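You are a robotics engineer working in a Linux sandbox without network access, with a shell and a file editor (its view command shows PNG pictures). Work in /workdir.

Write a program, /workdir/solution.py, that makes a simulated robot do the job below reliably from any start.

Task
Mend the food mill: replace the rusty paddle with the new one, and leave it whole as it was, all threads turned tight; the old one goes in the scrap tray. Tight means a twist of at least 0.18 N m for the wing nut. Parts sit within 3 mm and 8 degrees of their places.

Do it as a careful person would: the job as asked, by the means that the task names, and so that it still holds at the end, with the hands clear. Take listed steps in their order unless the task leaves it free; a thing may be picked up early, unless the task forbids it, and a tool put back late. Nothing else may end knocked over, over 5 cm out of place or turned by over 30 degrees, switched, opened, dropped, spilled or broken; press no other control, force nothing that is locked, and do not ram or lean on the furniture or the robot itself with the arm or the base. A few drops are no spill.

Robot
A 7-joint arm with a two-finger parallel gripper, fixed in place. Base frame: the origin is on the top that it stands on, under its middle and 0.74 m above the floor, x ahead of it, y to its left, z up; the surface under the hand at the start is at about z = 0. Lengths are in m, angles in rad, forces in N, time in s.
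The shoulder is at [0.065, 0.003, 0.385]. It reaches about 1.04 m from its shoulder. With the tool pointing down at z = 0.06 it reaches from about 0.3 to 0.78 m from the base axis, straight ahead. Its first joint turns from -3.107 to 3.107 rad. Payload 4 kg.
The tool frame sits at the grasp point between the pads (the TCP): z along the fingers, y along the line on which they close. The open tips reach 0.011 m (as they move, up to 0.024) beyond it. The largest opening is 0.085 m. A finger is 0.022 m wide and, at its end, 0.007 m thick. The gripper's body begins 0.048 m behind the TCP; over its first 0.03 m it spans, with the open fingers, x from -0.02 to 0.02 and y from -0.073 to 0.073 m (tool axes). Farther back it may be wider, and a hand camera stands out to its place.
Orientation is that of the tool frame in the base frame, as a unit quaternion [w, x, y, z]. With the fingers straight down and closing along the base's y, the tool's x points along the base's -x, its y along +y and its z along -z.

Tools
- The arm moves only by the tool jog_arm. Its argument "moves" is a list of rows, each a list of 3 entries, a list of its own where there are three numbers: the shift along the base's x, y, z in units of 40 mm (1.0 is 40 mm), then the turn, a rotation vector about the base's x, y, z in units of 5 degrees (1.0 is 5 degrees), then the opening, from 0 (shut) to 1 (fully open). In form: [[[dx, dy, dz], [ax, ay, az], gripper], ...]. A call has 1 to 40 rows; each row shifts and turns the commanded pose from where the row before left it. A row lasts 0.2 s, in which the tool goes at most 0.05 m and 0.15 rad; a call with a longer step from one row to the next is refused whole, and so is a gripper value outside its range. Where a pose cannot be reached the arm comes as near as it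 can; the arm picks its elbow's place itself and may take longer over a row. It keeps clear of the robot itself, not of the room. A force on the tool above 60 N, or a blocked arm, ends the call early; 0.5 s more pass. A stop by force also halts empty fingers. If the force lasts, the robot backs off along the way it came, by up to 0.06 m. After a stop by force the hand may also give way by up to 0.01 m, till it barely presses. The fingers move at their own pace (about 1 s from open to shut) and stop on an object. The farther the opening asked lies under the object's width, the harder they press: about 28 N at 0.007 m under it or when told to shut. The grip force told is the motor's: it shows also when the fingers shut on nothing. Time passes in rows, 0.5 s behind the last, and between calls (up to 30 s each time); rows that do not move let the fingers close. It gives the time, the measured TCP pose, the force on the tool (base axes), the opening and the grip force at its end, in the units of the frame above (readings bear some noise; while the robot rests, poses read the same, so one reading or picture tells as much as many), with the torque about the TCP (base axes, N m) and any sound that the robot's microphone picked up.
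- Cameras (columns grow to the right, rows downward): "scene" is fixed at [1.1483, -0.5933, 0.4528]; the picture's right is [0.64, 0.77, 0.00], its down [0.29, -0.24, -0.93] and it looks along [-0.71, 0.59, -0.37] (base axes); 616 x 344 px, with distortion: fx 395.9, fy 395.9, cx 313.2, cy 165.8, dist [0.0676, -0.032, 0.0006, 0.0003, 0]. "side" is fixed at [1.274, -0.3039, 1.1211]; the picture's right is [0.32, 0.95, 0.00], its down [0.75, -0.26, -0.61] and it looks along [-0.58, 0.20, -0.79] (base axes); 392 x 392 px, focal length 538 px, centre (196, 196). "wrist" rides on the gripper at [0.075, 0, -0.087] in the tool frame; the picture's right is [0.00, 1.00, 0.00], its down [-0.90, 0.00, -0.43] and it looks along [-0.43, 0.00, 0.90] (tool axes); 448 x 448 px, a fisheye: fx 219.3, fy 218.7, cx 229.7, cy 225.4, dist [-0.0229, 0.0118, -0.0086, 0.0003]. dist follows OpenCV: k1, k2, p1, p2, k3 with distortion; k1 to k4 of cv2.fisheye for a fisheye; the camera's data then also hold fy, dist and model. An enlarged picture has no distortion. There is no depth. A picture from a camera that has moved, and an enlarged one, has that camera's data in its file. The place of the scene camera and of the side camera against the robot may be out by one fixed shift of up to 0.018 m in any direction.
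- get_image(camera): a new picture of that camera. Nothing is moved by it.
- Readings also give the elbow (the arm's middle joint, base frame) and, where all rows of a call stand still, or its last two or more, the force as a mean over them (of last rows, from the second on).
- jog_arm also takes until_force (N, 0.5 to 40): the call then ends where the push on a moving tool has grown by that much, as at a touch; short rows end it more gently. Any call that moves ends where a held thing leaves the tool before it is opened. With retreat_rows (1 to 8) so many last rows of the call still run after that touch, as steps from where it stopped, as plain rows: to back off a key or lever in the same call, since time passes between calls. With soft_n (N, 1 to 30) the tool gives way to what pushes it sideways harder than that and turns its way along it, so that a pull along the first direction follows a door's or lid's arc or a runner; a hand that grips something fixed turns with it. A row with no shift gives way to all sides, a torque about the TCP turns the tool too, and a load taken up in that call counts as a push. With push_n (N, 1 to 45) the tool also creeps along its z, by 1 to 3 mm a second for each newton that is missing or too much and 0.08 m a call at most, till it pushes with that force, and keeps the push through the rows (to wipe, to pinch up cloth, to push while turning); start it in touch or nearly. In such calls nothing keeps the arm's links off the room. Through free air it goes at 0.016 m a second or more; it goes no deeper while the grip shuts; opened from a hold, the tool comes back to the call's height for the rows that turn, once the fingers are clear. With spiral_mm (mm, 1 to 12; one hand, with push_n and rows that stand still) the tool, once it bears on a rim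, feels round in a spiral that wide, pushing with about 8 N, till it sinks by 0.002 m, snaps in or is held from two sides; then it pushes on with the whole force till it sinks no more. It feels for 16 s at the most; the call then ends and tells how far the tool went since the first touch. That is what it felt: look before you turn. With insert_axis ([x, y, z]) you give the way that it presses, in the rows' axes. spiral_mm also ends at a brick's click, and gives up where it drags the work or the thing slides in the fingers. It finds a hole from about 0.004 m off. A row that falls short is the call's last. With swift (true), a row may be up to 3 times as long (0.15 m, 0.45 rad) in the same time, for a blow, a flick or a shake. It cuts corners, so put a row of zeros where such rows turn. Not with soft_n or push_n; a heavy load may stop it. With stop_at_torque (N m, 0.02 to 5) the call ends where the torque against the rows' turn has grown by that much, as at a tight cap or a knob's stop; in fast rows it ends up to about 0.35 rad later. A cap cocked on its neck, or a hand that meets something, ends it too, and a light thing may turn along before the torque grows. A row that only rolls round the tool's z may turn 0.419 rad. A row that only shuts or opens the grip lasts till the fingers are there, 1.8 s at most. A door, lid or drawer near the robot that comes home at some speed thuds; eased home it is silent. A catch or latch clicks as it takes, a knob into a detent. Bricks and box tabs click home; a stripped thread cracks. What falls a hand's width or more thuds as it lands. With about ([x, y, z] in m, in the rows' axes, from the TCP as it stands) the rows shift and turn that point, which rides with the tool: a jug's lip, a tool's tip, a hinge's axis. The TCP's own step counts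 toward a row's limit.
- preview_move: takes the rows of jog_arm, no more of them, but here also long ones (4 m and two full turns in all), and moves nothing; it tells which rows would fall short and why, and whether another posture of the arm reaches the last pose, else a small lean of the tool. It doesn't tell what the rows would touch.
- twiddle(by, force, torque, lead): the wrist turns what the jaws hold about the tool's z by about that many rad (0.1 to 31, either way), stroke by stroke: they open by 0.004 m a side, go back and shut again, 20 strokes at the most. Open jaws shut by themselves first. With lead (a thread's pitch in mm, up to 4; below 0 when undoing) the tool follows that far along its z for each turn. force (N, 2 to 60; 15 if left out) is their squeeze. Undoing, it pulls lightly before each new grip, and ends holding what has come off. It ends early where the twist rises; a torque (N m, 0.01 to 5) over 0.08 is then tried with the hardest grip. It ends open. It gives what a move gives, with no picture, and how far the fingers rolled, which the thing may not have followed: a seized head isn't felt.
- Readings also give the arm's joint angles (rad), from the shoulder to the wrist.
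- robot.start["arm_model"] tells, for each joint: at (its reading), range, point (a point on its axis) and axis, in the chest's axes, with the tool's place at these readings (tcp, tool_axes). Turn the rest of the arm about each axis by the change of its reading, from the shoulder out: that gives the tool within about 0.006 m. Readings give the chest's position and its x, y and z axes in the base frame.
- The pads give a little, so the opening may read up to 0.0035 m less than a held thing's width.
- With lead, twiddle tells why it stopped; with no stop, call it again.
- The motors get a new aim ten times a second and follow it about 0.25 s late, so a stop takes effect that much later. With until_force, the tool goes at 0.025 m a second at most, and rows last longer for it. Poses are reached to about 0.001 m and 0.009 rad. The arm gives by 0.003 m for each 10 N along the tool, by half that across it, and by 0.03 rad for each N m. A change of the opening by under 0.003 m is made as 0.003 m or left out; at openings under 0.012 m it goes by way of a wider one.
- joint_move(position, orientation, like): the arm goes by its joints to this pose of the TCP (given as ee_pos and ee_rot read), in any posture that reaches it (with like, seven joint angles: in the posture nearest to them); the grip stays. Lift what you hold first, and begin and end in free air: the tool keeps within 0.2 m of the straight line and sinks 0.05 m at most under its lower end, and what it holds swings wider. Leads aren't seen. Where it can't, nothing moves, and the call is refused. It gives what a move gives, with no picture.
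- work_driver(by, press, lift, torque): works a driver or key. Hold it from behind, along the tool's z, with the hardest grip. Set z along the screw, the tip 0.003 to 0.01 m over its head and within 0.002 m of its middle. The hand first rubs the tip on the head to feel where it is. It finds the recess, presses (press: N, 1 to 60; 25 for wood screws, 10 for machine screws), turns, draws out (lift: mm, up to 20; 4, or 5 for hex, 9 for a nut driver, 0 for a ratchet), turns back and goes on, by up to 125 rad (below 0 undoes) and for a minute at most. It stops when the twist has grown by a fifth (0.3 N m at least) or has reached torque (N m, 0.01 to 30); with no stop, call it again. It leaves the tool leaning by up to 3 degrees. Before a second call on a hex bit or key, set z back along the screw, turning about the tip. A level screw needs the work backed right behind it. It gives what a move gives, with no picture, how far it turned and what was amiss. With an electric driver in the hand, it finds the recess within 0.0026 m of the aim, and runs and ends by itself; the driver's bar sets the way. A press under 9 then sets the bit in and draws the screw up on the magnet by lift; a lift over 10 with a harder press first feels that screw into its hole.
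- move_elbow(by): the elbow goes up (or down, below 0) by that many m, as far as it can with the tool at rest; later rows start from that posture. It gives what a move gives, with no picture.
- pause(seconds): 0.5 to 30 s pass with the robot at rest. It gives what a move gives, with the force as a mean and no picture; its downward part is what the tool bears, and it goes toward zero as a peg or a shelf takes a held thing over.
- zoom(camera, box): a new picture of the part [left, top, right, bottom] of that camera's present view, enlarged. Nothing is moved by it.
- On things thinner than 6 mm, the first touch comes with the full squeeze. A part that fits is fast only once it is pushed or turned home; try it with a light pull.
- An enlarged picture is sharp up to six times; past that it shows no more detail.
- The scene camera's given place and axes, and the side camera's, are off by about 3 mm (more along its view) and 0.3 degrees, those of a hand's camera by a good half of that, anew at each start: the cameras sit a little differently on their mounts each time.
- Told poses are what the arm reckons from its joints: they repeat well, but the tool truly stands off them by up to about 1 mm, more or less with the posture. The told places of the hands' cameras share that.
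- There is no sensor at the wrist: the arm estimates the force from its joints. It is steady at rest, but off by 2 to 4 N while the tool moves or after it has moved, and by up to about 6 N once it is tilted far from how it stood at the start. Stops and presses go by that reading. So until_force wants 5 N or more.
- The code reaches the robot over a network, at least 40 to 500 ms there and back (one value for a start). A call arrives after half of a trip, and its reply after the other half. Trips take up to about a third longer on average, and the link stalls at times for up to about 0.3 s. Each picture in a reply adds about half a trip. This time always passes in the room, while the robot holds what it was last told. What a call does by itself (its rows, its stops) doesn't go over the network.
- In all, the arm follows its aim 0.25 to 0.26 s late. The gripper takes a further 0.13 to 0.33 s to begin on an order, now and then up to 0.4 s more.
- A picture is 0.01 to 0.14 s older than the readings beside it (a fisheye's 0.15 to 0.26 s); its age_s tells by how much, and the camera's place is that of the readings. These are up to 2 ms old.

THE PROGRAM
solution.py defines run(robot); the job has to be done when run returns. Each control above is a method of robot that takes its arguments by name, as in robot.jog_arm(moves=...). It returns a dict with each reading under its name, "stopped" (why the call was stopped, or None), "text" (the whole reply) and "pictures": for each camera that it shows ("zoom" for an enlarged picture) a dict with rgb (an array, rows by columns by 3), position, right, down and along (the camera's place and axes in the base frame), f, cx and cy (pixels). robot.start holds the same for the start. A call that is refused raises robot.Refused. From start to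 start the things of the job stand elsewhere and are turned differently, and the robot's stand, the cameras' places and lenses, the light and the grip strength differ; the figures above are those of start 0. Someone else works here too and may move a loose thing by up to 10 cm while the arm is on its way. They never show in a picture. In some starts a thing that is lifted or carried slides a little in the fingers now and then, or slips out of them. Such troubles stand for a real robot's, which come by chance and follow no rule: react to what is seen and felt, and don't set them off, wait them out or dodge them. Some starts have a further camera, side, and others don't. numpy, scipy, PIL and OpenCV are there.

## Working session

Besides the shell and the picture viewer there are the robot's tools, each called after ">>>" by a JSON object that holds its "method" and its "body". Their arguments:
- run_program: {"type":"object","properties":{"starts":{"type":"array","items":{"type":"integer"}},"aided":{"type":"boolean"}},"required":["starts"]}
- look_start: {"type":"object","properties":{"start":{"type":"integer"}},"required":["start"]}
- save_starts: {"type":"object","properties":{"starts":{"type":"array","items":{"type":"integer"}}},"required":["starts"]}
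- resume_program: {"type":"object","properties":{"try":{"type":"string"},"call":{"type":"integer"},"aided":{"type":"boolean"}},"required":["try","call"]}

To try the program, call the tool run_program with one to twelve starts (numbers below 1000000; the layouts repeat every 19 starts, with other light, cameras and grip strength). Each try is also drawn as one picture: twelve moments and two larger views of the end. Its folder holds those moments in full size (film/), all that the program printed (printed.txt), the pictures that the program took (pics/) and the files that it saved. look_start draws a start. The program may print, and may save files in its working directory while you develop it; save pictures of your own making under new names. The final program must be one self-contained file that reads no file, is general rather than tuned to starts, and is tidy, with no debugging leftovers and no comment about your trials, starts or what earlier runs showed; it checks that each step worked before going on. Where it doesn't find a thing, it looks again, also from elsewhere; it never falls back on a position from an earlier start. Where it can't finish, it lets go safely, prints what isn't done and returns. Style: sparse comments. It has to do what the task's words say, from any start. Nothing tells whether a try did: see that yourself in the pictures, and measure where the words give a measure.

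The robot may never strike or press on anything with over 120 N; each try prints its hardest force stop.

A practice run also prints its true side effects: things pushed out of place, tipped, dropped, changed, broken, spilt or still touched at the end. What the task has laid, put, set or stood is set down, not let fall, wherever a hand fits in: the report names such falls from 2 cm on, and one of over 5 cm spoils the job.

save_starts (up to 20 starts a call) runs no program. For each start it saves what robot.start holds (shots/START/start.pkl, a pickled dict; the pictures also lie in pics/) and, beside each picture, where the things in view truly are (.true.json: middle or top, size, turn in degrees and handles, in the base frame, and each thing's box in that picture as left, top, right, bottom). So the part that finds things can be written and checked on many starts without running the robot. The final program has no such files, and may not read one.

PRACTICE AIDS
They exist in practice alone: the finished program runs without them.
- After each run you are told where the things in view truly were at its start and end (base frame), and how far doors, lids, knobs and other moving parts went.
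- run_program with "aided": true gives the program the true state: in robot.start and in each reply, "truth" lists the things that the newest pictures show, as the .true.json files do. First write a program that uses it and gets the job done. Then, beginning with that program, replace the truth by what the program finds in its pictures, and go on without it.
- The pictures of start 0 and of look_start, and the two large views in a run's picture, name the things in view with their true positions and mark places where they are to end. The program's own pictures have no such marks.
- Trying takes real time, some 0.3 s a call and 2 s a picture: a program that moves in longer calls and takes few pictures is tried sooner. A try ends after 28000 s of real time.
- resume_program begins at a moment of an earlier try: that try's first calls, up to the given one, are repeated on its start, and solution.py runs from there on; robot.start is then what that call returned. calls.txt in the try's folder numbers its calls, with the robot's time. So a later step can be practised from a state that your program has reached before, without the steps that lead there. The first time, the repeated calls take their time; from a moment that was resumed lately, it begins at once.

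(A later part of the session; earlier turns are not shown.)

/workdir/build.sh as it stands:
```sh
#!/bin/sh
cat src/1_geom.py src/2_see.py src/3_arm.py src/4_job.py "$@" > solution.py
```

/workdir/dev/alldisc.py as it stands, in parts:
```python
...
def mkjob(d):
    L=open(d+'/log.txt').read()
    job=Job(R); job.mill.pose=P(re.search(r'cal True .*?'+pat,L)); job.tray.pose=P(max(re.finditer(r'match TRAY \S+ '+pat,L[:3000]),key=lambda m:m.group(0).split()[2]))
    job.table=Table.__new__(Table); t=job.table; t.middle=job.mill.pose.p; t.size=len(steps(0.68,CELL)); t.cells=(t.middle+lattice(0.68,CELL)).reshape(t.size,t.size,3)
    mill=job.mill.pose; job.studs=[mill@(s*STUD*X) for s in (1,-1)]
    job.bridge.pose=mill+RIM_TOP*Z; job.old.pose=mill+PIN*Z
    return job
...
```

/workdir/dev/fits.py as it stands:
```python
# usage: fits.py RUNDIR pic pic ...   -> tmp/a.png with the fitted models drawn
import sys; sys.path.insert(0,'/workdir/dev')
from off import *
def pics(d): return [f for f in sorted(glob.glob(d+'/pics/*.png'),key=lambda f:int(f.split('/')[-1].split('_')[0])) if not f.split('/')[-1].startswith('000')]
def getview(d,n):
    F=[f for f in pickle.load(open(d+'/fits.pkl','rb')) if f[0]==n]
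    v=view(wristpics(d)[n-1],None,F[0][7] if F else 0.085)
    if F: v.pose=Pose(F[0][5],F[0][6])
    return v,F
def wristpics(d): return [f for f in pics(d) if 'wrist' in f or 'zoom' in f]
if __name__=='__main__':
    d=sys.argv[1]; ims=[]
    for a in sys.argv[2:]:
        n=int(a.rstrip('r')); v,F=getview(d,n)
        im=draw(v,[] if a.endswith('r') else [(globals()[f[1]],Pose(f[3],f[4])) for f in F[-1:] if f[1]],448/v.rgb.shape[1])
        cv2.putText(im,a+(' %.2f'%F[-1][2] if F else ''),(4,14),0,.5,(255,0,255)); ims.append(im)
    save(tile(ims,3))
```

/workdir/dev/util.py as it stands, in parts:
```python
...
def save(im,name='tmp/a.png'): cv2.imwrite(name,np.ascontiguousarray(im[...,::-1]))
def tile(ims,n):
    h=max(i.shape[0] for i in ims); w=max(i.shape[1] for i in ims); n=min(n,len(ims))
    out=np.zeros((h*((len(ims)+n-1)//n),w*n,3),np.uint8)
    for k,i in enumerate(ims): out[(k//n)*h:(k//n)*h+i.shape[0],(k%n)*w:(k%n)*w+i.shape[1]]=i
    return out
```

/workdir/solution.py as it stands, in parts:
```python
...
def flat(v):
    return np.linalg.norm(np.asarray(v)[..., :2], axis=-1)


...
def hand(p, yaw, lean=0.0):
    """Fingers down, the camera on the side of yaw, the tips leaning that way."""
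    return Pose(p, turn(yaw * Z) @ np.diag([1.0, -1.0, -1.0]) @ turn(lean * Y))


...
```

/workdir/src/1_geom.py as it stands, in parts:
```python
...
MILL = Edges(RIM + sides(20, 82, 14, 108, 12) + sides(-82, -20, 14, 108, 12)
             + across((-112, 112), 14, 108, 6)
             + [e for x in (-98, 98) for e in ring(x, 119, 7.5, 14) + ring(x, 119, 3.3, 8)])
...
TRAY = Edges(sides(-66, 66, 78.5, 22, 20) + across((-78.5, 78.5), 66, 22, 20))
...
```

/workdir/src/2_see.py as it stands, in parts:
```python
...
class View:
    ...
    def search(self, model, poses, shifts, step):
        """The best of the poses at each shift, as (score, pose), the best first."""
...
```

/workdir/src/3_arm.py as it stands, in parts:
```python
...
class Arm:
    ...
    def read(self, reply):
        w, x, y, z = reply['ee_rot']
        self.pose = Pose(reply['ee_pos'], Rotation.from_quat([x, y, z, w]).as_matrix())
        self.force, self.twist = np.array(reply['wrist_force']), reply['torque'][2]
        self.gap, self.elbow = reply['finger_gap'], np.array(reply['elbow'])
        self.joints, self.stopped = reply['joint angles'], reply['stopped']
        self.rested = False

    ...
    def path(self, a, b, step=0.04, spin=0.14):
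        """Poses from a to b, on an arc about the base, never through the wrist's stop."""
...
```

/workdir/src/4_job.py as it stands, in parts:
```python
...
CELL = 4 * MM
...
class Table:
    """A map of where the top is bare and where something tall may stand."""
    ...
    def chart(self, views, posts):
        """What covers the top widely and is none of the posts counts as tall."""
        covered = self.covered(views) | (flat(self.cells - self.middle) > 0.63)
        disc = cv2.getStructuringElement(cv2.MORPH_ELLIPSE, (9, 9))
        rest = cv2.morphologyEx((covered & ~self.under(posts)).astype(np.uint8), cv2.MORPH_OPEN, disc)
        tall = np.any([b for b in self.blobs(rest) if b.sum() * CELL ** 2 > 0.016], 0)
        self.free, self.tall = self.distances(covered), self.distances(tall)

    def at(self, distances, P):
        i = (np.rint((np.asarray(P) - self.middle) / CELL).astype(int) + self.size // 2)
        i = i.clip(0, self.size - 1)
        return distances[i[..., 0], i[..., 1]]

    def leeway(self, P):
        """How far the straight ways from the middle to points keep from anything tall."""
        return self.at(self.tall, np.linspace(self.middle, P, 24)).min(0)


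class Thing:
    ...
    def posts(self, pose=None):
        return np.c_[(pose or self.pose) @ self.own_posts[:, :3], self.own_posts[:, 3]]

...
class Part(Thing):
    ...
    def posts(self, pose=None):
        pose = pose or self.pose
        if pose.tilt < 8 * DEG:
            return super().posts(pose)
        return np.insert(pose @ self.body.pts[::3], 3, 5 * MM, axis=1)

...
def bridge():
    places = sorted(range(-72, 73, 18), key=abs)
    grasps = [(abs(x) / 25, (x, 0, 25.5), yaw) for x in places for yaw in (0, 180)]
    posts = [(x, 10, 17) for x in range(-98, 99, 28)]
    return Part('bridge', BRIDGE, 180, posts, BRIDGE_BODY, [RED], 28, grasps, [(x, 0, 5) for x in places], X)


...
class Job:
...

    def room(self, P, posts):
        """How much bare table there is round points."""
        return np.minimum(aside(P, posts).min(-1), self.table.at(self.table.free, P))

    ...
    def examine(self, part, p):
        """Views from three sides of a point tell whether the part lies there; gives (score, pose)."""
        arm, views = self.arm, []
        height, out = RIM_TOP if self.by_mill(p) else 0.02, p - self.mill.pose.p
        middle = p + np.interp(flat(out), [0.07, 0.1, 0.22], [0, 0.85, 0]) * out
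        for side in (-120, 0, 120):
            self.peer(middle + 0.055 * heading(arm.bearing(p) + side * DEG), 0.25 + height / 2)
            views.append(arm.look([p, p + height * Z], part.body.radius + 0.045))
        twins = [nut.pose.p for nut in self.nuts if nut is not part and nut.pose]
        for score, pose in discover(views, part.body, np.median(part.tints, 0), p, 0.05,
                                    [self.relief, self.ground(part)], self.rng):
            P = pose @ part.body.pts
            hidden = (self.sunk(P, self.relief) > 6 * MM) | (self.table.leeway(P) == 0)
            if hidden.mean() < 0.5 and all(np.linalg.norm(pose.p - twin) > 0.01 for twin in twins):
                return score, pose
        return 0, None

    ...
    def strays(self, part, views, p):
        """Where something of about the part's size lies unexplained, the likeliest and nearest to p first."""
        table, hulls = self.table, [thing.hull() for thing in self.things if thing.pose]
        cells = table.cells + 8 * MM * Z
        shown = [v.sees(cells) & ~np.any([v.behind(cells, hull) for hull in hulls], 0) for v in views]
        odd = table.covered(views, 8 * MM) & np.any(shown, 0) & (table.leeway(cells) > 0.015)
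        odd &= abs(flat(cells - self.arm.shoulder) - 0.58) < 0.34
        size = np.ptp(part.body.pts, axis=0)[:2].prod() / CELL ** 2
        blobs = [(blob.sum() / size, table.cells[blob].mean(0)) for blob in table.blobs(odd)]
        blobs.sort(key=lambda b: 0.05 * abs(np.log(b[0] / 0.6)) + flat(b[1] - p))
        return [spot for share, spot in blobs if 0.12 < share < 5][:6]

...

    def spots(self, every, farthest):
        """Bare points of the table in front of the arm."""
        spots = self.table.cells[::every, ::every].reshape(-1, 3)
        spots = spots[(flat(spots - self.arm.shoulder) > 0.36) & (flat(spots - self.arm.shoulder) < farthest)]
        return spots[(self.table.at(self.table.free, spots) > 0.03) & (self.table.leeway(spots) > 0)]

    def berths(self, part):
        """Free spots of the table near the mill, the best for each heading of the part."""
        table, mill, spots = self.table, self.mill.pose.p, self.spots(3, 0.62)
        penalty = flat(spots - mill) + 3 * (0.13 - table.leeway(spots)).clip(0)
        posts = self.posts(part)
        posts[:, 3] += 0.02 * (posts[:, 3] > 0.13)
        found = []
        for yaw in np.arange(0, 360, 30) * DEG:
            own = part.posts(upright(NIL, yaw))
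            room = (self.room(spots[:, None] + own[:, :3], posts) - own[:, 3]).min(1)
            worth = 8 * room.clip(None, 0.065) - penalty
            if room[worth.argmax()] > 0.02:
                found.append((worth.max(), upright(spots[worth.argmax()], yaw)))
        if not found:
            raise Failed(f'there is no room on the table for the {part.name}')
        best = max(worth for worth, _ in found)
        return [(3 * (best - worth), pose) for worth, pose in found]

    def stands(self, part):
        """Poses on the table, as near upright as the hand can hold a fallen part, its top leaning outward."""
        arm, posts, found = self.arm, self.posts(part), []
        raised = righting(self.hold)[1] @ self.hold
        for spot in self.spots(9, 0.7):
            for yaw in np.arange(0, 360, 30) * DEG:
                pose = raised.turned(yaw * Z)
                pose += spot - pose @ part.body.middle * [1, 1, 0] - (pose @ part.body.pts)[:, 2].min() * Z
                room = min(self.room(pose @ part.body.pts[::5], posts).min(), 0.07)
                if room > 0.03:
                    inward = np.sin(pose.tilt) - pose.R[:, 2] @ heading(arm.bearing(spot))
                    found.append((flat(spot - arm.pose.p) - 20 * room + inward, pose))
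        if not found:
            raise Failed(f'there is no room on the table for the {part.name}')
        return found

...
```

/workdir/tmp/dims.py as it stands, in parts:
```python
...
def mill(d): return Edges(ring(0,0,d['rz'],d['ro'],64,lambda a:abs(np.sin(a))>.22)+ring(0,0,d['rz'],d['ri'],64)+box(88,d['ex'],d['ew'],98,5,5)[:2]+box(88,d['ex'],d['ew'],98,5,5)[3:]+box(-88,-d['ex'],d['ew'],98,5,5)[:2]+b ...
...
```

View /workdir/tmp/a.png

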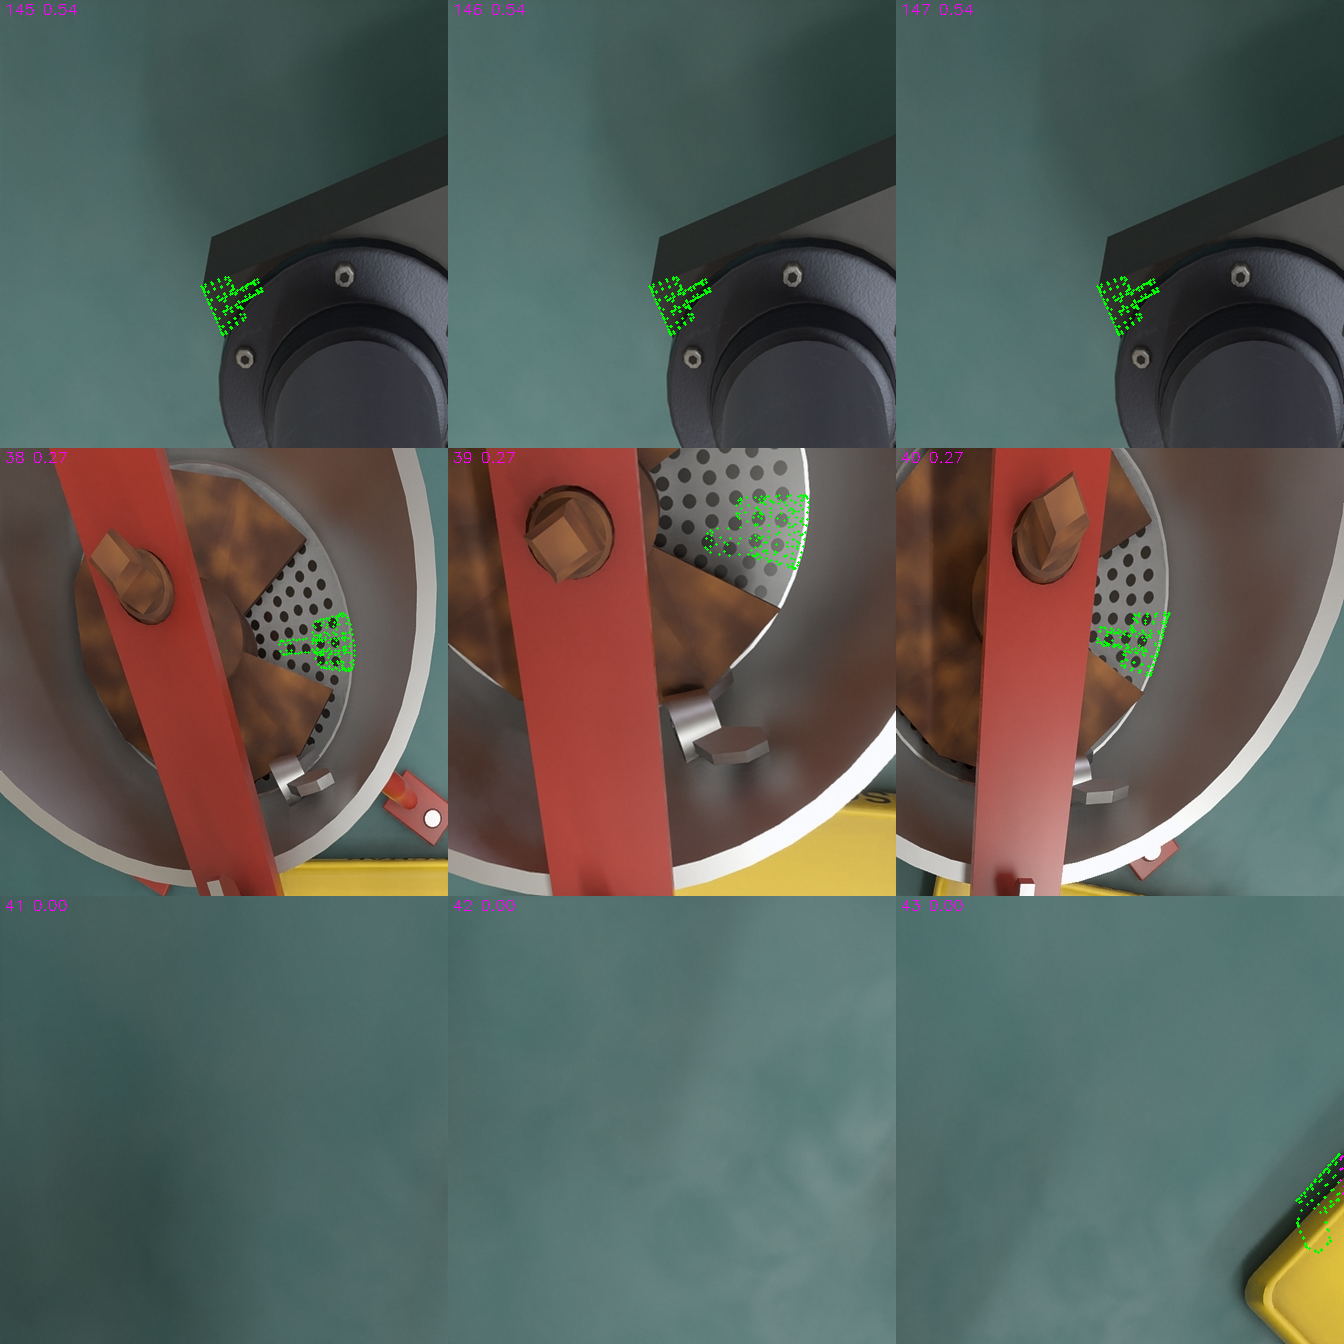

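```bash
cd /workdir && grep -E -B1 -A3 '> pinch' runs/026_start16/log.txt | grep -E 'plan|settled|jog_arm|grip' | tail -n 30 | sed -E 's/settled .* at/at/; s/\{.until_force.: 9\}//' | cut -c1-125; ls dev; cat dev/t_plan.py | head -40
```

```text
[ 195  406.2]   plan ('(-4.1,12.2,9.8 y70.5 t67.6)', 53)
[ 197  422.6]   at (441.6,366.6,151.5 y-98.6 t165.0) roll -142
[ 198  427.2]     jog_arm  n 23 [440.4 347.7  85.5] F [ 3.1 -1.1  0.8] T -0.01 gap 52.9 | stopped in row 20: the force on the
[ 363  717.3]   plan ('(2.7,13.7,15.7 y-0.9 t92.5)', 53)
[ 365  728.5]   at (421.3,322.9,153.9 y56.2 t170.0) roll 14
[ 366  733.5]     jog_arm  n 23 [430.3 333.   80. ] F [ 2.6 -2.9  2.5] T -0.03 gap 53.6 | stopped in row 22: the force on the
[ 375  745.7]   plan ('(-1.9,-13.7,15.5 y82.0 t92.3)', 54)
[ 378  761.2]   at (425.2,321.3,153.1 y-108.8 t170.0) roll -150
[ 379  765.8]     jog_arm  n 23 [430.7 332.   85.3] F [ 2.5 -2.2  0.4] T -0.11 gap 54.1 | stopped in row 20: the force on the
[ 388  781.5]   plan ('(2.0,12.6,9.7 y81.0 t67.3)', 54)
[ 391  798.3]   at (439.9,363.6,151.7 y-109.1 t165.0) roll -153
[ 392  802.0]     jog_arm  n 23 [436.2 350.1 103.5] F [ 1.7 -4.  -0.2] T -0.02 gap 54.1 | stopped in row 15: the force on the
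[ 401  817.8]   plan ('(0.6,14.1,13.6 y-8.1 t85.9)', 50)
[ 404  830.2]   at (422.4,335.0,154.8 y26.1 t175.0) roll -17
[ 405  834.4]     jog_arm  n 23 [428.  335.2  96.1] F [ 2.1 -4.   1.6] T 0.05 gap 50.8 | stopped in row 18: the force on the 
[ 414  846.7]   plan ('(1.8,13.7,15.5 y-97.6 t92.1)', 46)
[ 417  863.3]   at (425.0,321.2,153.3 y-108.9 t170.0) roll -150
[ 418  868.2]     jog_arm  n 23 [430.2 332.4  79. ] F [ 2.9 -1.9  0. ] T -0.17 gap 46.1 | stopped in row 21: the force on the
[ 427  884.0]   plan ('(2.8,13.6,15.5 y-101.6 t92.0)', 54)
[ 430  900.2]   at (425.1,321.2,153.2 y-109.0 t170.0) roll -150
[ 431  904.6]     jog_arm  n 23 [429.4 331.7  89.4] F [ 3.9 -2.3  0.7] T -0.07 gap 54.1 | stopped in row 19: the force on the
[ 440  920.3]   plan ('(-1.5,-12.7,20.2 y-96.9 t112.2)', 54)
[ 443  935.2]   at (414.4,289.2,140.6 y71.5 t150.0) roll 32
[ 444  939.8]     jog_arm  n 23 [426.2 321.8  82.4] F [ 3.2 -1.8  1.5] T 0.07 gap 54.1 | stopped in row 19: the force on the 
[ 453  953.1]   plan ('(-1.5,-13.8,15.5 y-178.6 t91.9)', 53)
[ 456  965.7]   at (421.0,323.1,153.1 y56.2 t170.0) roll 14
[ 457  970.1]     jog_arm  n 23 [429.2 331.4  88.5] F [ 2.3 -2.5 -0.7] T -0.03 gap 52.9 | stopped in row 19: the force on the
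[ 466  982.4]   plan ('(2.6,13.6,15.5 y79.0 t92.1)', 46)
[ 469  997.1]   at (425.1,321.0,153.3 y71.0 t170.0) roll 30
[ 470 1002.3]     jog_arm  n 23 [431.7 332.3  75.4] F [ 2.8 -1.6 -0.6] T -0.02 gap 46.1 | stopped in row 22: the force on the
alldisc.py
core.py
drop.py
ev.sh
fits.py
hooks.py
lib0.py
mont.py
off.py
ov.py
redisc.py
sum.py
t1.py
t2.py
t20.py
t3.py
t4.py
t5.py
t6.py
t7.py
t_plan.py
t_wrist.py
tint.py
topple.py
util.py
import sys,time; sys.path.insert(0,'/workdir/dev')
from fits import *
d='runs/022_start2'; L=open(d+'/log.txt').read()
def P(m): return upright(np.array([float(m.group(i)) for i in (1,2,3)])*MM*[1,1,0],float(m.group(4))*DEG)
pat=r'\((\S+),(\S+),(\S+) y(\S+)'
class R: start=pickle.load(open('/workdir/shots/2/start.pkl','rb'))
job=Job(R); job.mill.pose=mill=P(re.search(r'cal True .*?'+pat,L))
views=[getview(d,n)[0] for n in (6,7,8)]
job.table=Table(mill.p,views); print(job.find_tray(views)); job.table.chart(views,job.posts())
job.studs=[mill@(s*STUD*X) for s in (1,-1)]; job.bridge.pose=mill+RIM_TOP*Z; job.old.pose=mill+PIN*Z
print(np.round(job.strays(job.new,views,mill.p),3))
nut=job.nuts[0]
for yaw in range(0,180,30):
    nut.pose=upright([.606,.020,0],yaw*DEG); t=time.time()
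    g,o=job.plan(nut,None,[]); h=nut.pose@g
    out=(nut.pose.p-mill.p)/flat(nut.pose.p-mill.p)
    print(yaw,'lean',round(180-h.tilt/DEG),'tips out',round(h.R[:,2]@out,2),'cam up',round(h.R[2,0],2),'roll',round(job.arm.roll(h)/DEG),'open',round(o*1000),'%.1fs'%(time.time()-t))
job.bridge.pose=Pose(mill@[.0,.04,.1],turn([0.3,.2,1])); t=time.time(); g,o=job.plan(job.bridge,None,[]); print(g.p,o,time.time()-t)
job.held,job.hold=job.bridge,g.inv(); t=time.time(); st=job.stands(job.bridge); c=job.choose(st); print(len(st),c[0],c[1].p,time.time()-t)
```

```bash
cd /workdir && cat > tmp/t5.py <<'E'
import sys; sys.path.insert(0,'/workdir/dev')
from alldisc import *
ims=[]
for d in sys.argv[1:]:
    job=mkjob(d); L=open(d+'/log.txt').read()
    n=int(re.search(r'match TRAY .* pic (\d+)',L).group(1))
    first=max(int(x) for x in re.findall(r'match MILL .* pic (\d+)',L))+1
    views=[getview(d,k)[0] for k in range(first,first+3)]
    job.table=Table(job.mill.pose.p,views); job.bridge.pose=job.old.pose=None
    job.table.chart(views,job.posts()); t=job.table
    im=np.zeros((t.size,t.size,3),np.uint8); im[t.free>0]=(0,110,110); im[t.tall==0]=(150,0,0)
    s=job.spots(1,0.62); i=np.rint((s-t.middle)/CELL).astype(int)+t.size//2; im[i[:,0],i[:,1]]=(0,220,0)
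    ims.append(im[::-1,::-1].copy())
save(tile(ims,4))
E
python tmp/t5.py runs/026_start13 runs/026_start10 runs/026_start12 runs/026_start16 runs/026_start15 runs/026_start2 runs/024_start25 runs/024_start30 runs/024_start23 runs/024_start27 runs/020_start14 runs/020_start17 2>&1 | tail -3
```

```text
    L=open(d+'/log.txt').read()
      ~~~~^^^^^^^^^^^^^^
FileNotFoundError: [Errno 2] No such file or directory: 'runs/020_start14/log.txt'
```

View /workdir/tmp/a.png

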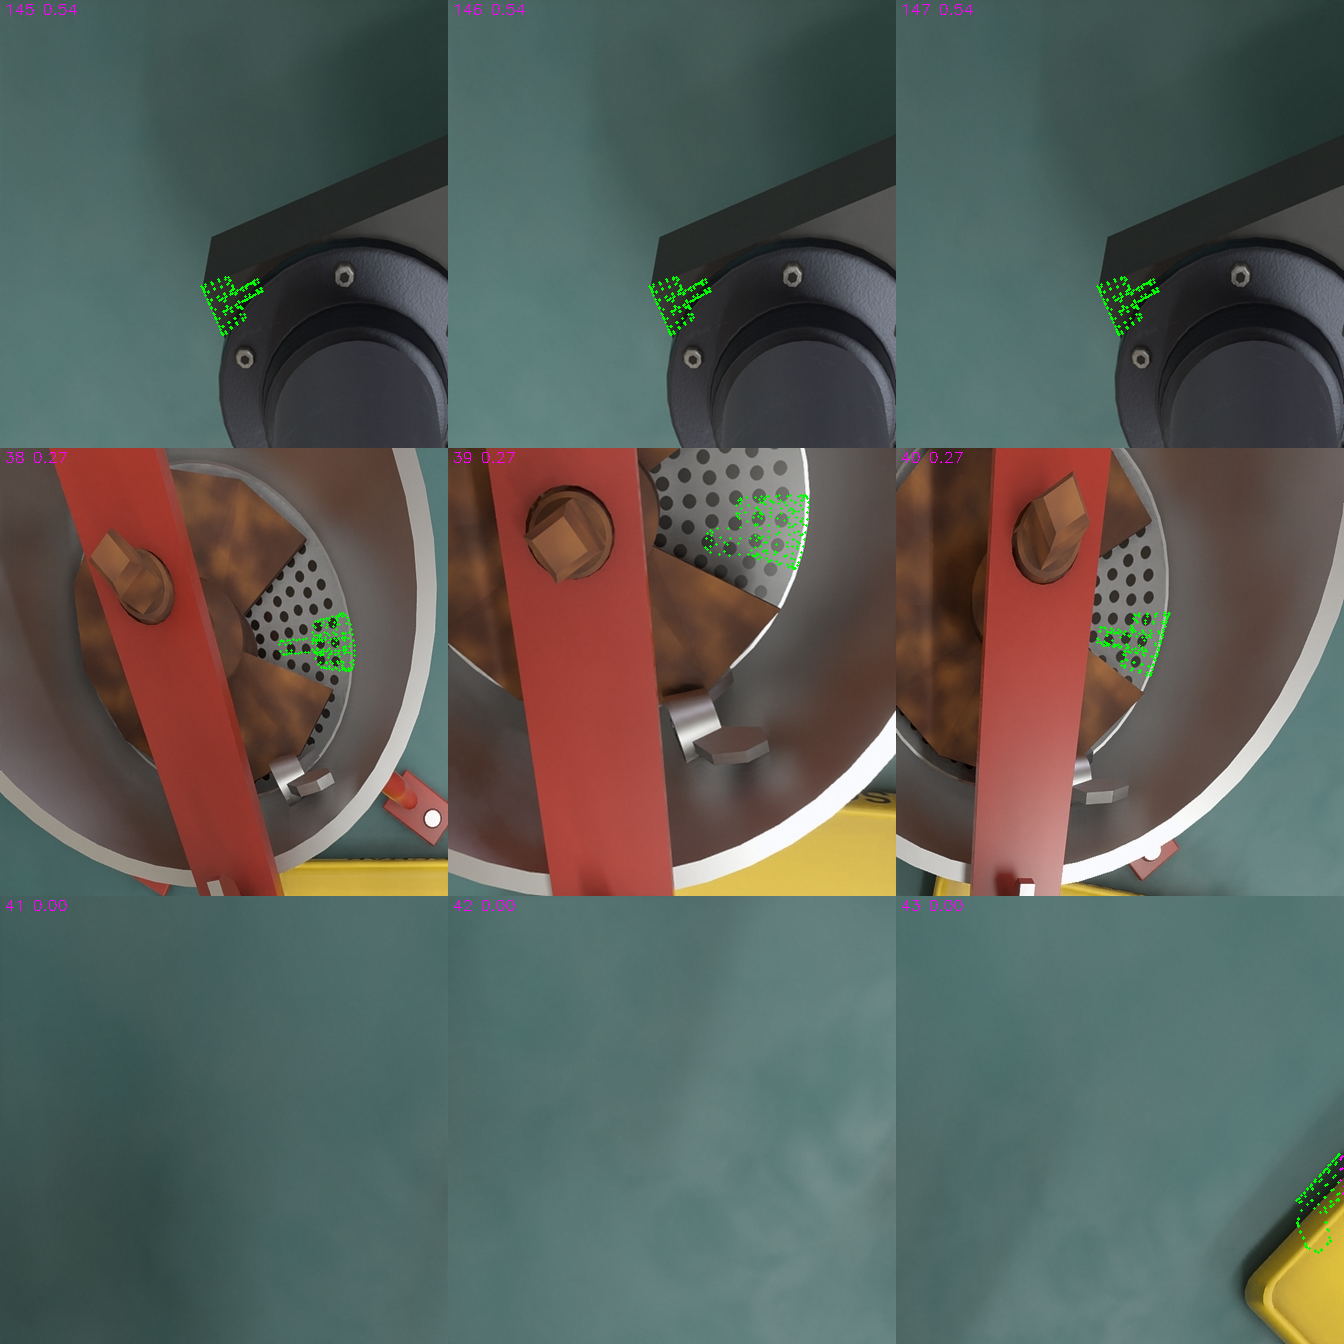

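```bash
cd /workdir && python tmp/t5.py runs/026_start13 runs/026_start10 runs/026_start12 runs/026_start16 runs/026_start15 runs/026_start2 runs/024_start25 runs/024_start30 runs/024_start23 runs/024_start27 $(ls -d runs/0[12]*_start14 | tail -1) $(ls -d runs/0[12]*_start17 | tail -1) 2>&1 | tail -3
```

```text
(no output)
```

View /workdir/tmp/a.png

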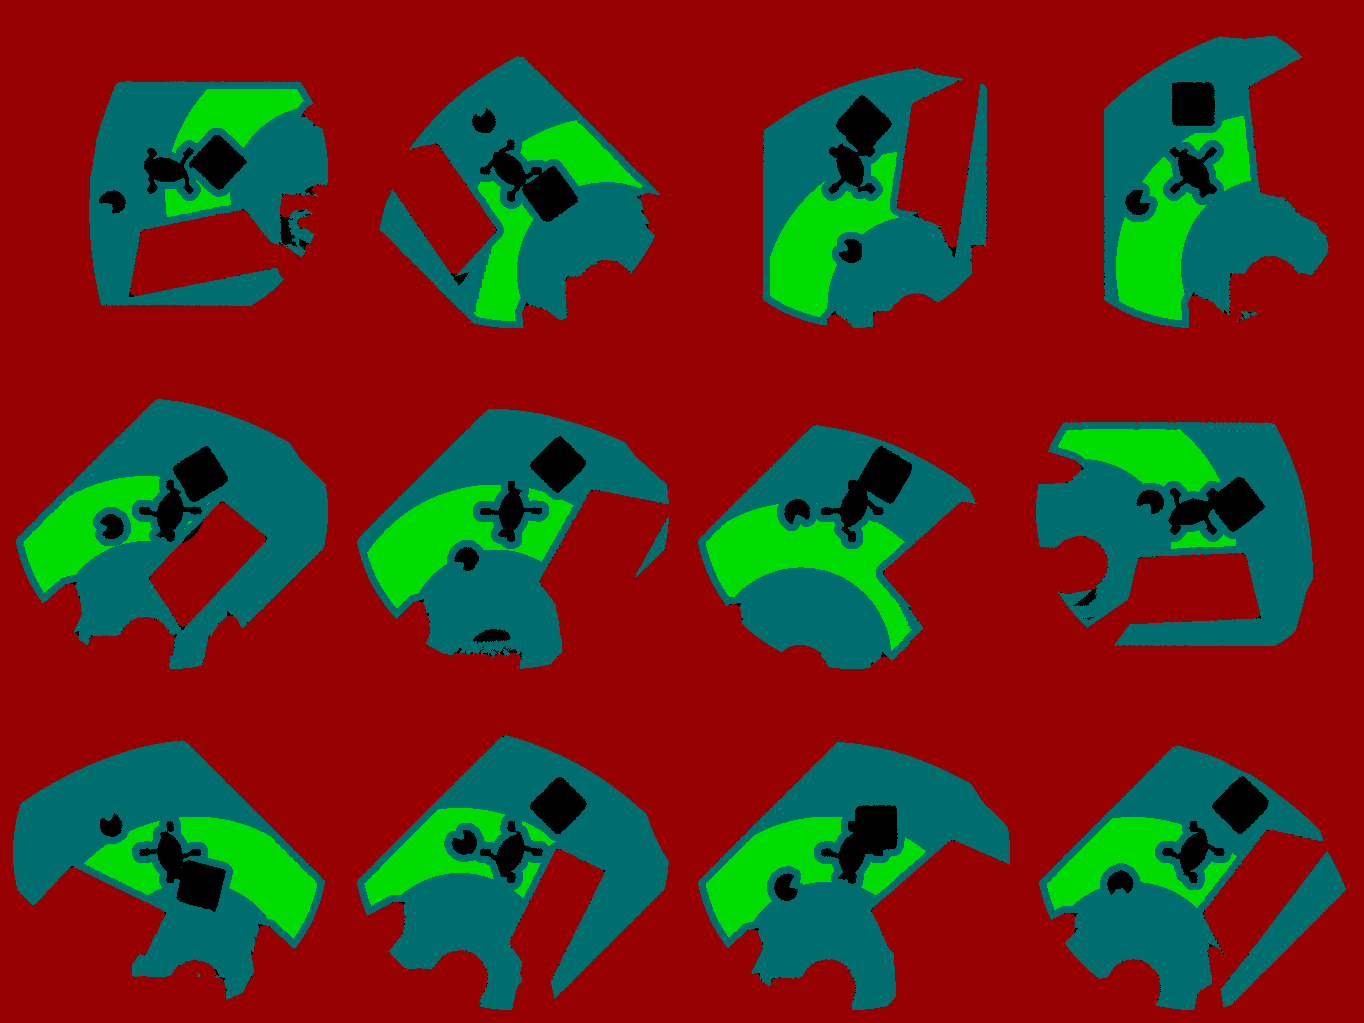

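```bash
cd /workdir && cat > dev/ed.py <<'E'
def edit(p,pairs):
    s=open(p).read()
    for a,b in pairs:
        assert s.count(a)==1,(s.count(a),a)
        s=s.replace(a,b)
    open(p,'w').write(s)
E
python - <<'E'
import sys; sys.path.insert(0,'dev')
from ed import edit
edit('src/4_job.py',[
('''    def room(self, P, posts):''','''    def handy(self, P):
        """Which points are on the open table, neither too near the base nor too far for the hand."""
        return (self.table.leeway(P) > 0.012) & (abs(flat(P - self.arm.shoulder) - 0.61) < 0.31)

    def room(self, P, posts):'''),
("| (self.table.leeway(P) == 0)","| ~self.handy(P)"),
("""& np.any(shown, 0) & (table.leeway(cells) > 0.015)
        odd &= abs(flat(cells - self.arm.shoulder) - 0.58) < 0.34
""","""& np.any(shown, 0) & self.handy(cells)
"""),
('''    def spots(self, every, farthest):
        """Bare points of the table in front of the arm."""
        spots = self.table.cells[::every, ::every].reshape(-1, 3)
        spots = spots[(flat(spots - self.arm.shoulder) > 0.36) & (flat(spots - self.arm.shoulder) < farthest)]
        return spots[(self.table.at(self.table.free, spots) > 0.03) & (self.table.leeway(spots) > 0)]
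''','''    def spots(self, every, middle):
        """Bare points of the table in a band round the arm."""
        spots = self.table.cells[::every, ::every].reshape(-1, 3)
        spots = spots[abs(flat(spots - self.arm.shoulder) - middle) < 0.175]
        return spots[(self.table.at(self.table.free, spots) > 0.03) & self.handy(spots)]
'''),
("self.spots(3, 0.62)\n","self.spots(3, 0.5)\n"),
("""        posts = self.posts(part)
        posts[:, 3] +=""","""        penalty += 10 * (abs(flat(spots - self.arm.shoulder) - 0.49) - 0.13).clip(0)
        posts = self.posts(part)
        posts[:, 3] +="""),
("self.spots(9, 0.7)","self.spots(9, 0.53)"),
])
E
./build.sh dev/hooks.py; python -m pyflakes solution.py 2>&1 | head; cp -r src old/src_027
```

```text
python3.13: No module named pyflakes
```

>>> {"method": "run_program", "body": {"starts": [31,32,33,34,35,36,37,38,44,49,51,48]}}

```text
start 31: the program ran to its end; ended at 1116 s after 607 calls; force stops 0; side effects: none; picture: runs/027_start31/film.png
truly, at the start (base frame, m): new paddle middle [0.284, 0.264, 0.042], turned 103.0 degrees; red bridge middle [0.6, 0.26, 0.103], turned 180.0 degrees; mill crank middle [0.585, 0.285, 0.135], turned 120.0 degrees; wing nut middle [0.698, 0.26, 0.118], turned 180.0 degrees; wing nut middle [0.502, 0.26, 0.118], turned 180.0 degrees; rusty paddle middle [0.6, 0.26, 0.086], turned 120.0 degrees; scrap top [0.78, 0.214, 0.004], turned -133.0 degrees; leaflet middle [0.643, -0.044, 0.133], turned 172.0 degrees
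truly, at the end (base frame, m): new paddle middle [0.6, 0.26, 0.086], turned 120.0 degrees; red bridge middle [0.6, 0.259, 0.103], turned -180.0 degrees; mill crank middle [0.585, 0.286, 0.135], turned 120.0 degrees; wing nut middle [0.698, 0.26, 0.118], turned -16.0 degrees; wing nut middle [0.502, 0.26, 0.118], turned 138.0 degrees; rusty paddle middle [0.781, 0.211, 0.046], turned 105.0 degrees; scrap top [0.78, 0.214, 0.004], turned -133.0 degrees; scrap tray middle [0.78, 0.214, 0.011], turned -133.0 degrees; leaflet middle [0.643, -0.044, 0.133], turned 172.0 degrees
The mill is mended.

start 32: the program ran to its end; ended at 1153 s after 585 calls; force stops 0; side effects: none; picture: runs/027_start32/film.png
truly, at the start (base frame, m): new paddle middle [0.038, 0.823, 0.042], turned 167.0 degrees; red bridge middle [0.16, 0.6, 0.103], turned 90.0 degrees; mill crank middle [0.185, 0.615, 0.135], turned 30.0 degrees; wing nut middle [0.16, 0.502, 0.118], turned 90.0 degrees; wing nut middle [0.16, 0.698, 0.118], turned 90.0 degrees; rusty paddle middle [0.16, 0.6, 0.086], turned 30.0 degrees; scrap top [0.195, 0.41, 0.004], turned -133.0 degrees; scrap tray middle [0.195, 0.41, 0.011], turned -133.0 degrees
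truly, at the end (base frame, m): new paddle middle [0.16, 0.601, 0.086], turned 30.0 degrees; red bridge middle [0.16, 0.6, 0.103], turned 90.0 degrees; mill crank middle [0.186, 0.615, 0.135], turned 30.0 degrees; wing nut middle [0.16, 0.502, 0.118], turned 174.0 degrees; wing nut middle [0.16, 0.698, 0.118], turned -171.0 degrees; rusty paddle middle [0.19, 0.41, 0.046], turned 30.0 degrees; scrap top [0.195, 0.41, 0.004], turned -133.0 degrees; scrap tray middle [0.195, 0.41, 0.011], turned -133.0 degrees; leaflet middle [-0.129, 0.49, 0.133], turned 102.0 degrees
The mill is mended.

start 33: the program ran to its end; ended at 1170 s after 578 calls; force stops 0; side effects: none; picture: runs/027_start33/film.png
truly, at the start (base frame, m): new paddle middle [0.403, 0.159, 0.042], turned -35.0 degrees; red bridge middle [0.537, -0.099, 0.103], turned 135.0 degrees; mill crank middle [0.545, -0.07, 0.135], turned 75.0 degrees; wing nut middle [0.607, -0.168, 0.118], turned 135.0 degrees; wing nut middle [0.468, -0.03, 0.118], turned 135.0 degrees; rusty paddle middle [0.537, -0.099, 0.086], turned 75.0 degrees; scrap top [0.636, -0.194, 0.004], turned -180.0 degrees; leaflet middle [0.375, -0.4, 0.133], turned 131.0 degrees
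truly, at the end (base frame, m): new paddle middle [0.538, -0.099, 0.086], turned 75.0 degrees; red bridge middle [0.537, -0.099, 0.103], turned 135.0 degrees; mill crank middle [0.545, -0.07, 0.135], turned 75.0 degrees; wing nut middle [0.607, -0.168, 0.118], turned -106.0 degrees; wing nut middle [0.468, -0.03, 0.118], turned -93.0 degrees; rusty paddle middle [0.654, -0.217, 0.046], turned 75.0 degrees; scrap top [0.636, -0.194, 0.004], turned -179.0 degrees; scrap tray middle [0.636, -0.194, 0.011], turned -179.0 degrees; leaflet middle [0.375, -0.4, 0.133], turned 131.0 degrees
The mill is mended.

start 34: the program ran to its end; ended at 1201 s after 589 calls; force stops 0; side effects: none; picture: runs/027_start34/film.png
truly, at the start (base frame, m): new paddle middle [0.476, 0.134, 0.042], turned 127.0 degrees; red bridge middle [0.537, -0.099, 0.103], turned 135.0 degrees; mill crank middle [0.545, -0.07, 0.135], turned 75.0 degrees; wing nut middle [0.607, -0.168, 0.118], turned 135.0 degrees; wing nut middle [0.468, -0.03, 0.118], turned 135.0 degrees; rusty paddle middle [0.537, -0.099, 0.086], turned 75.0 degrees; scrap top [0.682, -0.217, 0.004], turned -58.0 degrees
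truly, at the end (base frame, m): new paddle middle [0.538, -0.099, 0.086], turned 75.0 degrees; red bridge middle [0.537, -0.099, 0.103], turned 135.0 degrees; mill crank middle [0.546, -0.071, 0.135], turned 75.0 degrees; wing nut middle [0.607, -0.168, 0.118], turned -122.0 degrees; wing nut middle [0.468, -0.03, 0.118], turned -104.0 degrees; rusty paddle middle [0.68, -0.216, 0.046], turned 75.0 degrees; scrap top [0.682, -0.217, 0.004], turned -58.0 degrees; scrap tray middle [0.682, -0.217, 0.011], turned -58.0 degrees; leaflet middle [0.358, -0.23, 0.133], turned 137.0 degrees
The mill is mended.

start 35: the program ran to its end; ended at 1173 s after 576 calls; force stops 0; side effects: none; picture: runs/027_start35/film.png
truly, at the start (base frame, m): new paddle middle [0.325, 0.528, 0.042], turned -24.0 degrees; red bridge middle [0.45, 0.31, 0.103], turned 180.0 degrees; mill crank middle [0.435, 0.336, 0.135], turned 120.0 degrees; wing nut middle [0.548, 0.31, 0.118], turned 180.0 degrees; wing nut middle [0.352, 0.31, 0.118], turned 180.0 degrees; rusty paddle middle [0.45, 0.31, 0.086], turned 120.0 degrees; scrap top [0.71, 0.31, 0.004], turned 180.0 degrees
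truly, at the end (base frame, m): new paddle middle [0.451, 0.309, 0.086], turned 120.0 degrees; red bridge middle [0.45, 0.309, 0.103], turned -180.0 degrees; mill crank middle [0.436, 0.335, 0.135], turned 120.0 degrees; wing nut middle [0.548, 0.31, 0.118], turned -53.0 degrees; wing nut middle [0.352, 0.31, 0.118], turned -41.0 degrees; rusty paddle middle [0.71, 0.307, 0.046], turned 105.0 degrees; scrap top [0.71, 0.31, 0.004], turned 180.0 degrees; scrap tray middle [0.71, 0.31, 0.011], turned 180.0 degrees; leaflet middle [0.581, -0.029, 0.133], turned -174.0 degrees
The mill is mended.

start 36: the program ran to its end; ended at 1256 s after 730 calls; force stops 0; side effects: none; picture: runs/027_start36/film.png
truly, at the start (base frame, m): new paddle middle [0.416, 0.049, 0.042], turned -151.0 degrees; red bridge middle [0.537, -0.24, 0.103], turned 135.0 degrees; mill crank middle [0.545, -0.212, 0.135], turned 75.0 degrees; wing nut middle [0.607, -0.31, 0.118], turned 135.0 degrees; wing nut middle [0.468, -0.171, 0.118], turned 135.0 degrees; rusty paddle middle [0.537, -0.24, 0.086], turned 75.0 degrees; scrap top [0.721, -0.424, 0.004], turned 135.0 degrees
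truly, at the end (base frame, m): new paddle middle [0.537, -0.241, 0.086], turned 75.0 degrees; red bridge middle [0.537, -0.24, 0.103], turned 136.0 degrees; mill crank middle [0.545, -0.212, 0.135], turned 75.0 degrees; wing nut middle [0.607, -0.31, 0.118], turned -100.0 degrees; wing nut middle [0.468, -0.171, 0.118], turned -109.0 degrees; rusty paddle middle [0.717, -0.429, 0.046], turned 76.0 degrees; scrap top [0.721, -0.424, 0.004], turned 135.0 degrees; scrap tray middle [0.721, -0.424, 0.011], turned 135.0 degrees; leaflet middle [0.402, -0.482, 0.133], turned 142.0 degrees
Trouble with the bridge on: the bridge does not go down to its place.
The mill is mended.

start 37: the program ran to its end; ended at 1362 s after 682 calls; force stops 0; side effects: none; picture: runs/027_start37/film.png
truly, at the start (base frame, m): new paddle middle [0.502, 0.641, 0.042], turned 47.0 degrees; red bridge middle [0.325, 0.523, 0.103], turned 45.0 degrees; mill crank middle [0.354, 0.516, 0.135], turned -15.0 degrees; wing nut middle [0.256, 0.454, 0.118], turned 45.0 degrees; wing nut middle [0.395, 0.592, 0.118], turned 45.0 degrees; rusty paddle middle [0.325, 0.523, 0.086], turned -15.0 degrees; scrap top [0.186, 0.406, 0.004], turned 111.0 degrees; scrap tray middle [0.186, 0.406, 0.011], turned 111.0 degrees
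truly, at the end (base frame, m): new paddle middle [0.325, 0.523, 0.086], turned -16.0 degrees; red bridge middle [0.325, 0.523, 0.103], turned 45.0 degrees; mill crank middle [0.354, 0.515, 0.135], turned -16.0 degrees; wing nut middle [0.256, 0.454, 0.118], turned -5.0 degrees; wing nut middle [0.395, 0.592, 0.118], turned -168.0 degrees; rusty paddle middle [0.183, 0.4, 0.046], turned -11.0 degrees; scrap top [0.199, 0.406, 0.004], turned 114.0 degrees; scrap tray middle [0.199, 0.406, 0.011], turned 114.0 degrees
The mill is mended.

start 38: the program ran to its end; ended at 1484 s after 669 calls; force stops 0; side effects: none; picture: runs/027_start38/film.png
truly, at the start (base frame, m): new paddle middle [0.462, 0.11, 0.042], turned -90.0 degrees; red bridge middle [0.537, -0.099, 0.103], turned 135.0 degrees; mill crank middle [0.545, -0.07, 0.135], turned 75.0 degrees; wing nut middle [0.607, -0.168, 0.118], turned 135.0 degrees; wing nut middle [0.468, -0.03, 0.118], turned 135.0 degrees; rusty paddle middle [0.537, -0.099, 0.086], turned 75.0 degrees; scrap top [0.66, -0.236, 0.004], turned -37.0 degrees; leaflet middle [0.361, -0.335, 0.133], turned 127.0 degrees; scrap tray middle [0.66, -0.236, 0.011], turned -37.0 degrees
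truly, at the end (base frame, m): new paddle middle [0.538, -0.1, 0.086], turned 75.0 degrees; red bridge middle [0.537, -0.099, 0.103], turned 135.0 degrees; mill crank middle [0.546, -0.071, 0.135], turned 75.0 degrees; wing nut middle [0.607, -0.168, 0.118], turned -103.0 degrees; wing nut middle [0.468, -0.03, 0.118], turned -86.0 degrees; rusty paddle middle [0.659, -0.238, 0.046], turned 75.0 degrees; scrap top [0.66, -0.236, 0.004], turned -37.0 degrees; scrap tray middle [0.66, -0.236, 0.011], turned -37.0 degrees; leaflet middle [0.361, -0.335, 0.133], turned 127.0 degrees
The mill is mended.

start 44: the program ran to its end; ended at 1150 s after 573 calls; force stops 0; side effects: none; picture: runs/027_start44/film.png
truly, at the start (base frame, m): new paddle middle [0.638, 0.012, 0.042], turned -129.0 degrees; red bridge middle [0.643, -0.205, 0.103], turned 135.0 degrees; mill crank middle [0.651, -0.176, 0.135], turned 75.0 degrees; wing nut middle [0.713, -0.274, 0.118], turned 135.0 degrees; wing nut middle [0.574, -0.136, 0.118], turned 135.0 degrees; rusty paddle middle [0.643, -0.205, 0.086], turned 75.0 degrees; scrap top [0.782, -0.332, 0.004], turned 149.0 degrees
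truly, at the end (base frame, m): new paddle middle [0.644, -0.205, 0.086], turned 75.0 degrees; red bridge middle [0.643, -0.205, 0.103], turned 135.0 degrees; mill crank middle [0.652, -0.176, 0.134], turned 75.0 degrees; wing nut middle [0.713, -0.274, 0.118], turned -98.0 degrees; wing nut middle [0.574, -0.136, 0.118], turned -80.0 degrees; rusty paddle middle [0.78, -0.332, 0.046], turned 60.0 degrees; scrap top [0.782, -0.332, 0.004], turned 149.0 degrees; scrap tray middle [0.782, -0.332, 0.011], turned 149.0 degrees; leaflet middle [0.467, -0.547, 0.133], turned 132.0 degrees
The mill is mended.

start 49: the program ran to its end; ended at 1219 s after 602 calls; force stops 0; side effects: none; picture: runs/027_start49/film.png
truly, at the start (base frame, m): new paddle middle [0.248, -0.282, 0.042], turned 180.0 degrees; red bridge middle [0.21, -0.45, 0.103], turned 90.0 degrees; mill crank middle [0.236, -0.435, 0.135], turned 30.0 degrees; wing nut middle [0.21, -0.548, 0.118], turned 90.0 degrees; wing nut middle [0.21, -0.352, 0.118], turned 90.0 degrees; rusty paddle middle [0.21, -0.45, 0.086], turned 30.0 degrees; scrap top [0.238, -0.619, 0.004], turned 128.0 degrees; scrap tray middle [0.238, -0.619, 0.011], turned 128.0 degrees
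truly, at the end (base frame, m): new paddle middle [0.21, -0.451, 0.086], turned 29.0 degrees; red bridge middle [0.21, -0.451, 0.103], turned 90.0 degrees; mill crank middle [0.236, -0.436, 0.135], turned 29.0 degrees; wing nut middle [0.21, -0.548, 0.118], turned -176.0 degrees; wing nut middle [0.21, -0.352, 0.118], turned -157.0 degrees; rusty paddle middle [0.236, -0.627, 0.046], turned 30.0 degrees; scrap top [0.238, -0.619, 0.004], turned 128.0 degrees; scrap tray middle [0.238, -0.619, 0.011], turned 128.0 degrees; leaflet middle [-0.061, -0.448, 0.133], turned 92.0 degrees
The mill is mended.

start 51: the program ran to its end; ended at 1191 s after 585 calls; force stops 0; side effects: none; picture: runs/027_start51/film.png
truly, at the start (base frame, m): new paddle middle [0.038, 0.823, 0.042], turned 167.0 degrees; red bridge middle [0.16, 0.6, 0.103], turned 90.0 degrees; mill crank middle [0.185, 0.615, 0.135], turned 30.0 degrees; wing nut middle [0.16, 0.502, 0.118], turned 90.0 degrees; wing nut middle [0.16, 0.698, 0.118], turned 90.0 degrees; rusty paddle middle [0.16, 0.6, 0.086], turned 30.0 degrees; scrap top [0.195, 0.41, 0.004], turned -133.0 degrees; leaflet middle [-0.129, 0.49, 0.133], turned 102.0 degrees
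truly, at the end (base frame, m): new paddle middle [0.16, 0.6, 0.086], turned 29.0 degrees; red bridge middle [0.16, 0.599, 0.103], turned 90.0 degrees; mill crank middle [0.186, 0.614, 0.135], turned 29.0 degrees; wing nut middle [0.16, 0.502, 0.118], turned 165.0 degrees; wing nut middle [0.16, 0.698, 0.118], turned -136.0 degrees; rusty paddle middle [0.191, 0.411, 0.046], turned 30.0 degrees; scrap top [0.195, 0.41, 0.004], turned -133.0 degrees; scrap tray middle [0.195, 0.41, 0.011], turned -133.0 degrees; leaflet middle [-0.129, 0.49, 0.133], turned 102.0 degrees
The mill is mended.

start 48: the program ran to its end; ended at 2402 s after 1194 calls; force stops 0; side effects: none; picture: runs/027_start48/film.png
truly, at the start (base frame, m): new paddle middle [0.662, 0.485, 0.042], turned 48.0 degrees; red bridge middle [0.467, 0.382, 0.103], turned 45.0 degrees; mill crank middle [0.495, 0.374, 0.135], turned -15.0 degrees; wing nut middle [0.397, 0.312, 0.118], turned 45.0 degrees; wing nut middle [0.536, 0.451, 0.118], turned 45.0 degrees; rusty paddle middle [0.467, 0.382, 0.086], turned -15.0 degrees; scrap top [0.375, 0.228, 0.004], turned 125.0 degrees; scrap tray middle [0.375, 0.228, 0.011], turned 125.0 degrees
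truly, at the end (base frame, m): new paddle middle [0.161, 0.352, 0.043], turned 30.0 degrees; red bridge middle [0.173, 0.265, 0.005], turned 120.0 degrees; mill crank middle [0.541, 0.133, 0.024], turned -120.0 degrees; wing nut middle [0.447, 0.049, 0.01], turned -30.0 degrees; wing nut middle [0.638, 0.218, 0.01], turned 0.0 degrees; rusty paddle middle [0.375, 0.231, 0.046], turned -15.0 degrees; scrap top [0.375, 0.228, 0.004], turned 125.0 degrees
Trouble with the bridge on: the bridge is nowhere to be seen.
Trouble with missing parts out of the bowl: the bridge is nowhere to be seen.
Trouble with missing parts out of the bowl: the bridge is nowhere to be seen.
Trouble with missing parts out of the bowl: the bridge is nowhere to be seen.
Trouble with missing parts out of the bowl: the bridge is nowhere to be seen.
Trouble with missing parts out of the bowl: the bridge is nowhere to be seen.
Not done: missing parts out of the bowl, the new paddle in, the bridge on, the first wing nut tight, the second wing nut tight, the crank on, a last look at the scrap tray.
```

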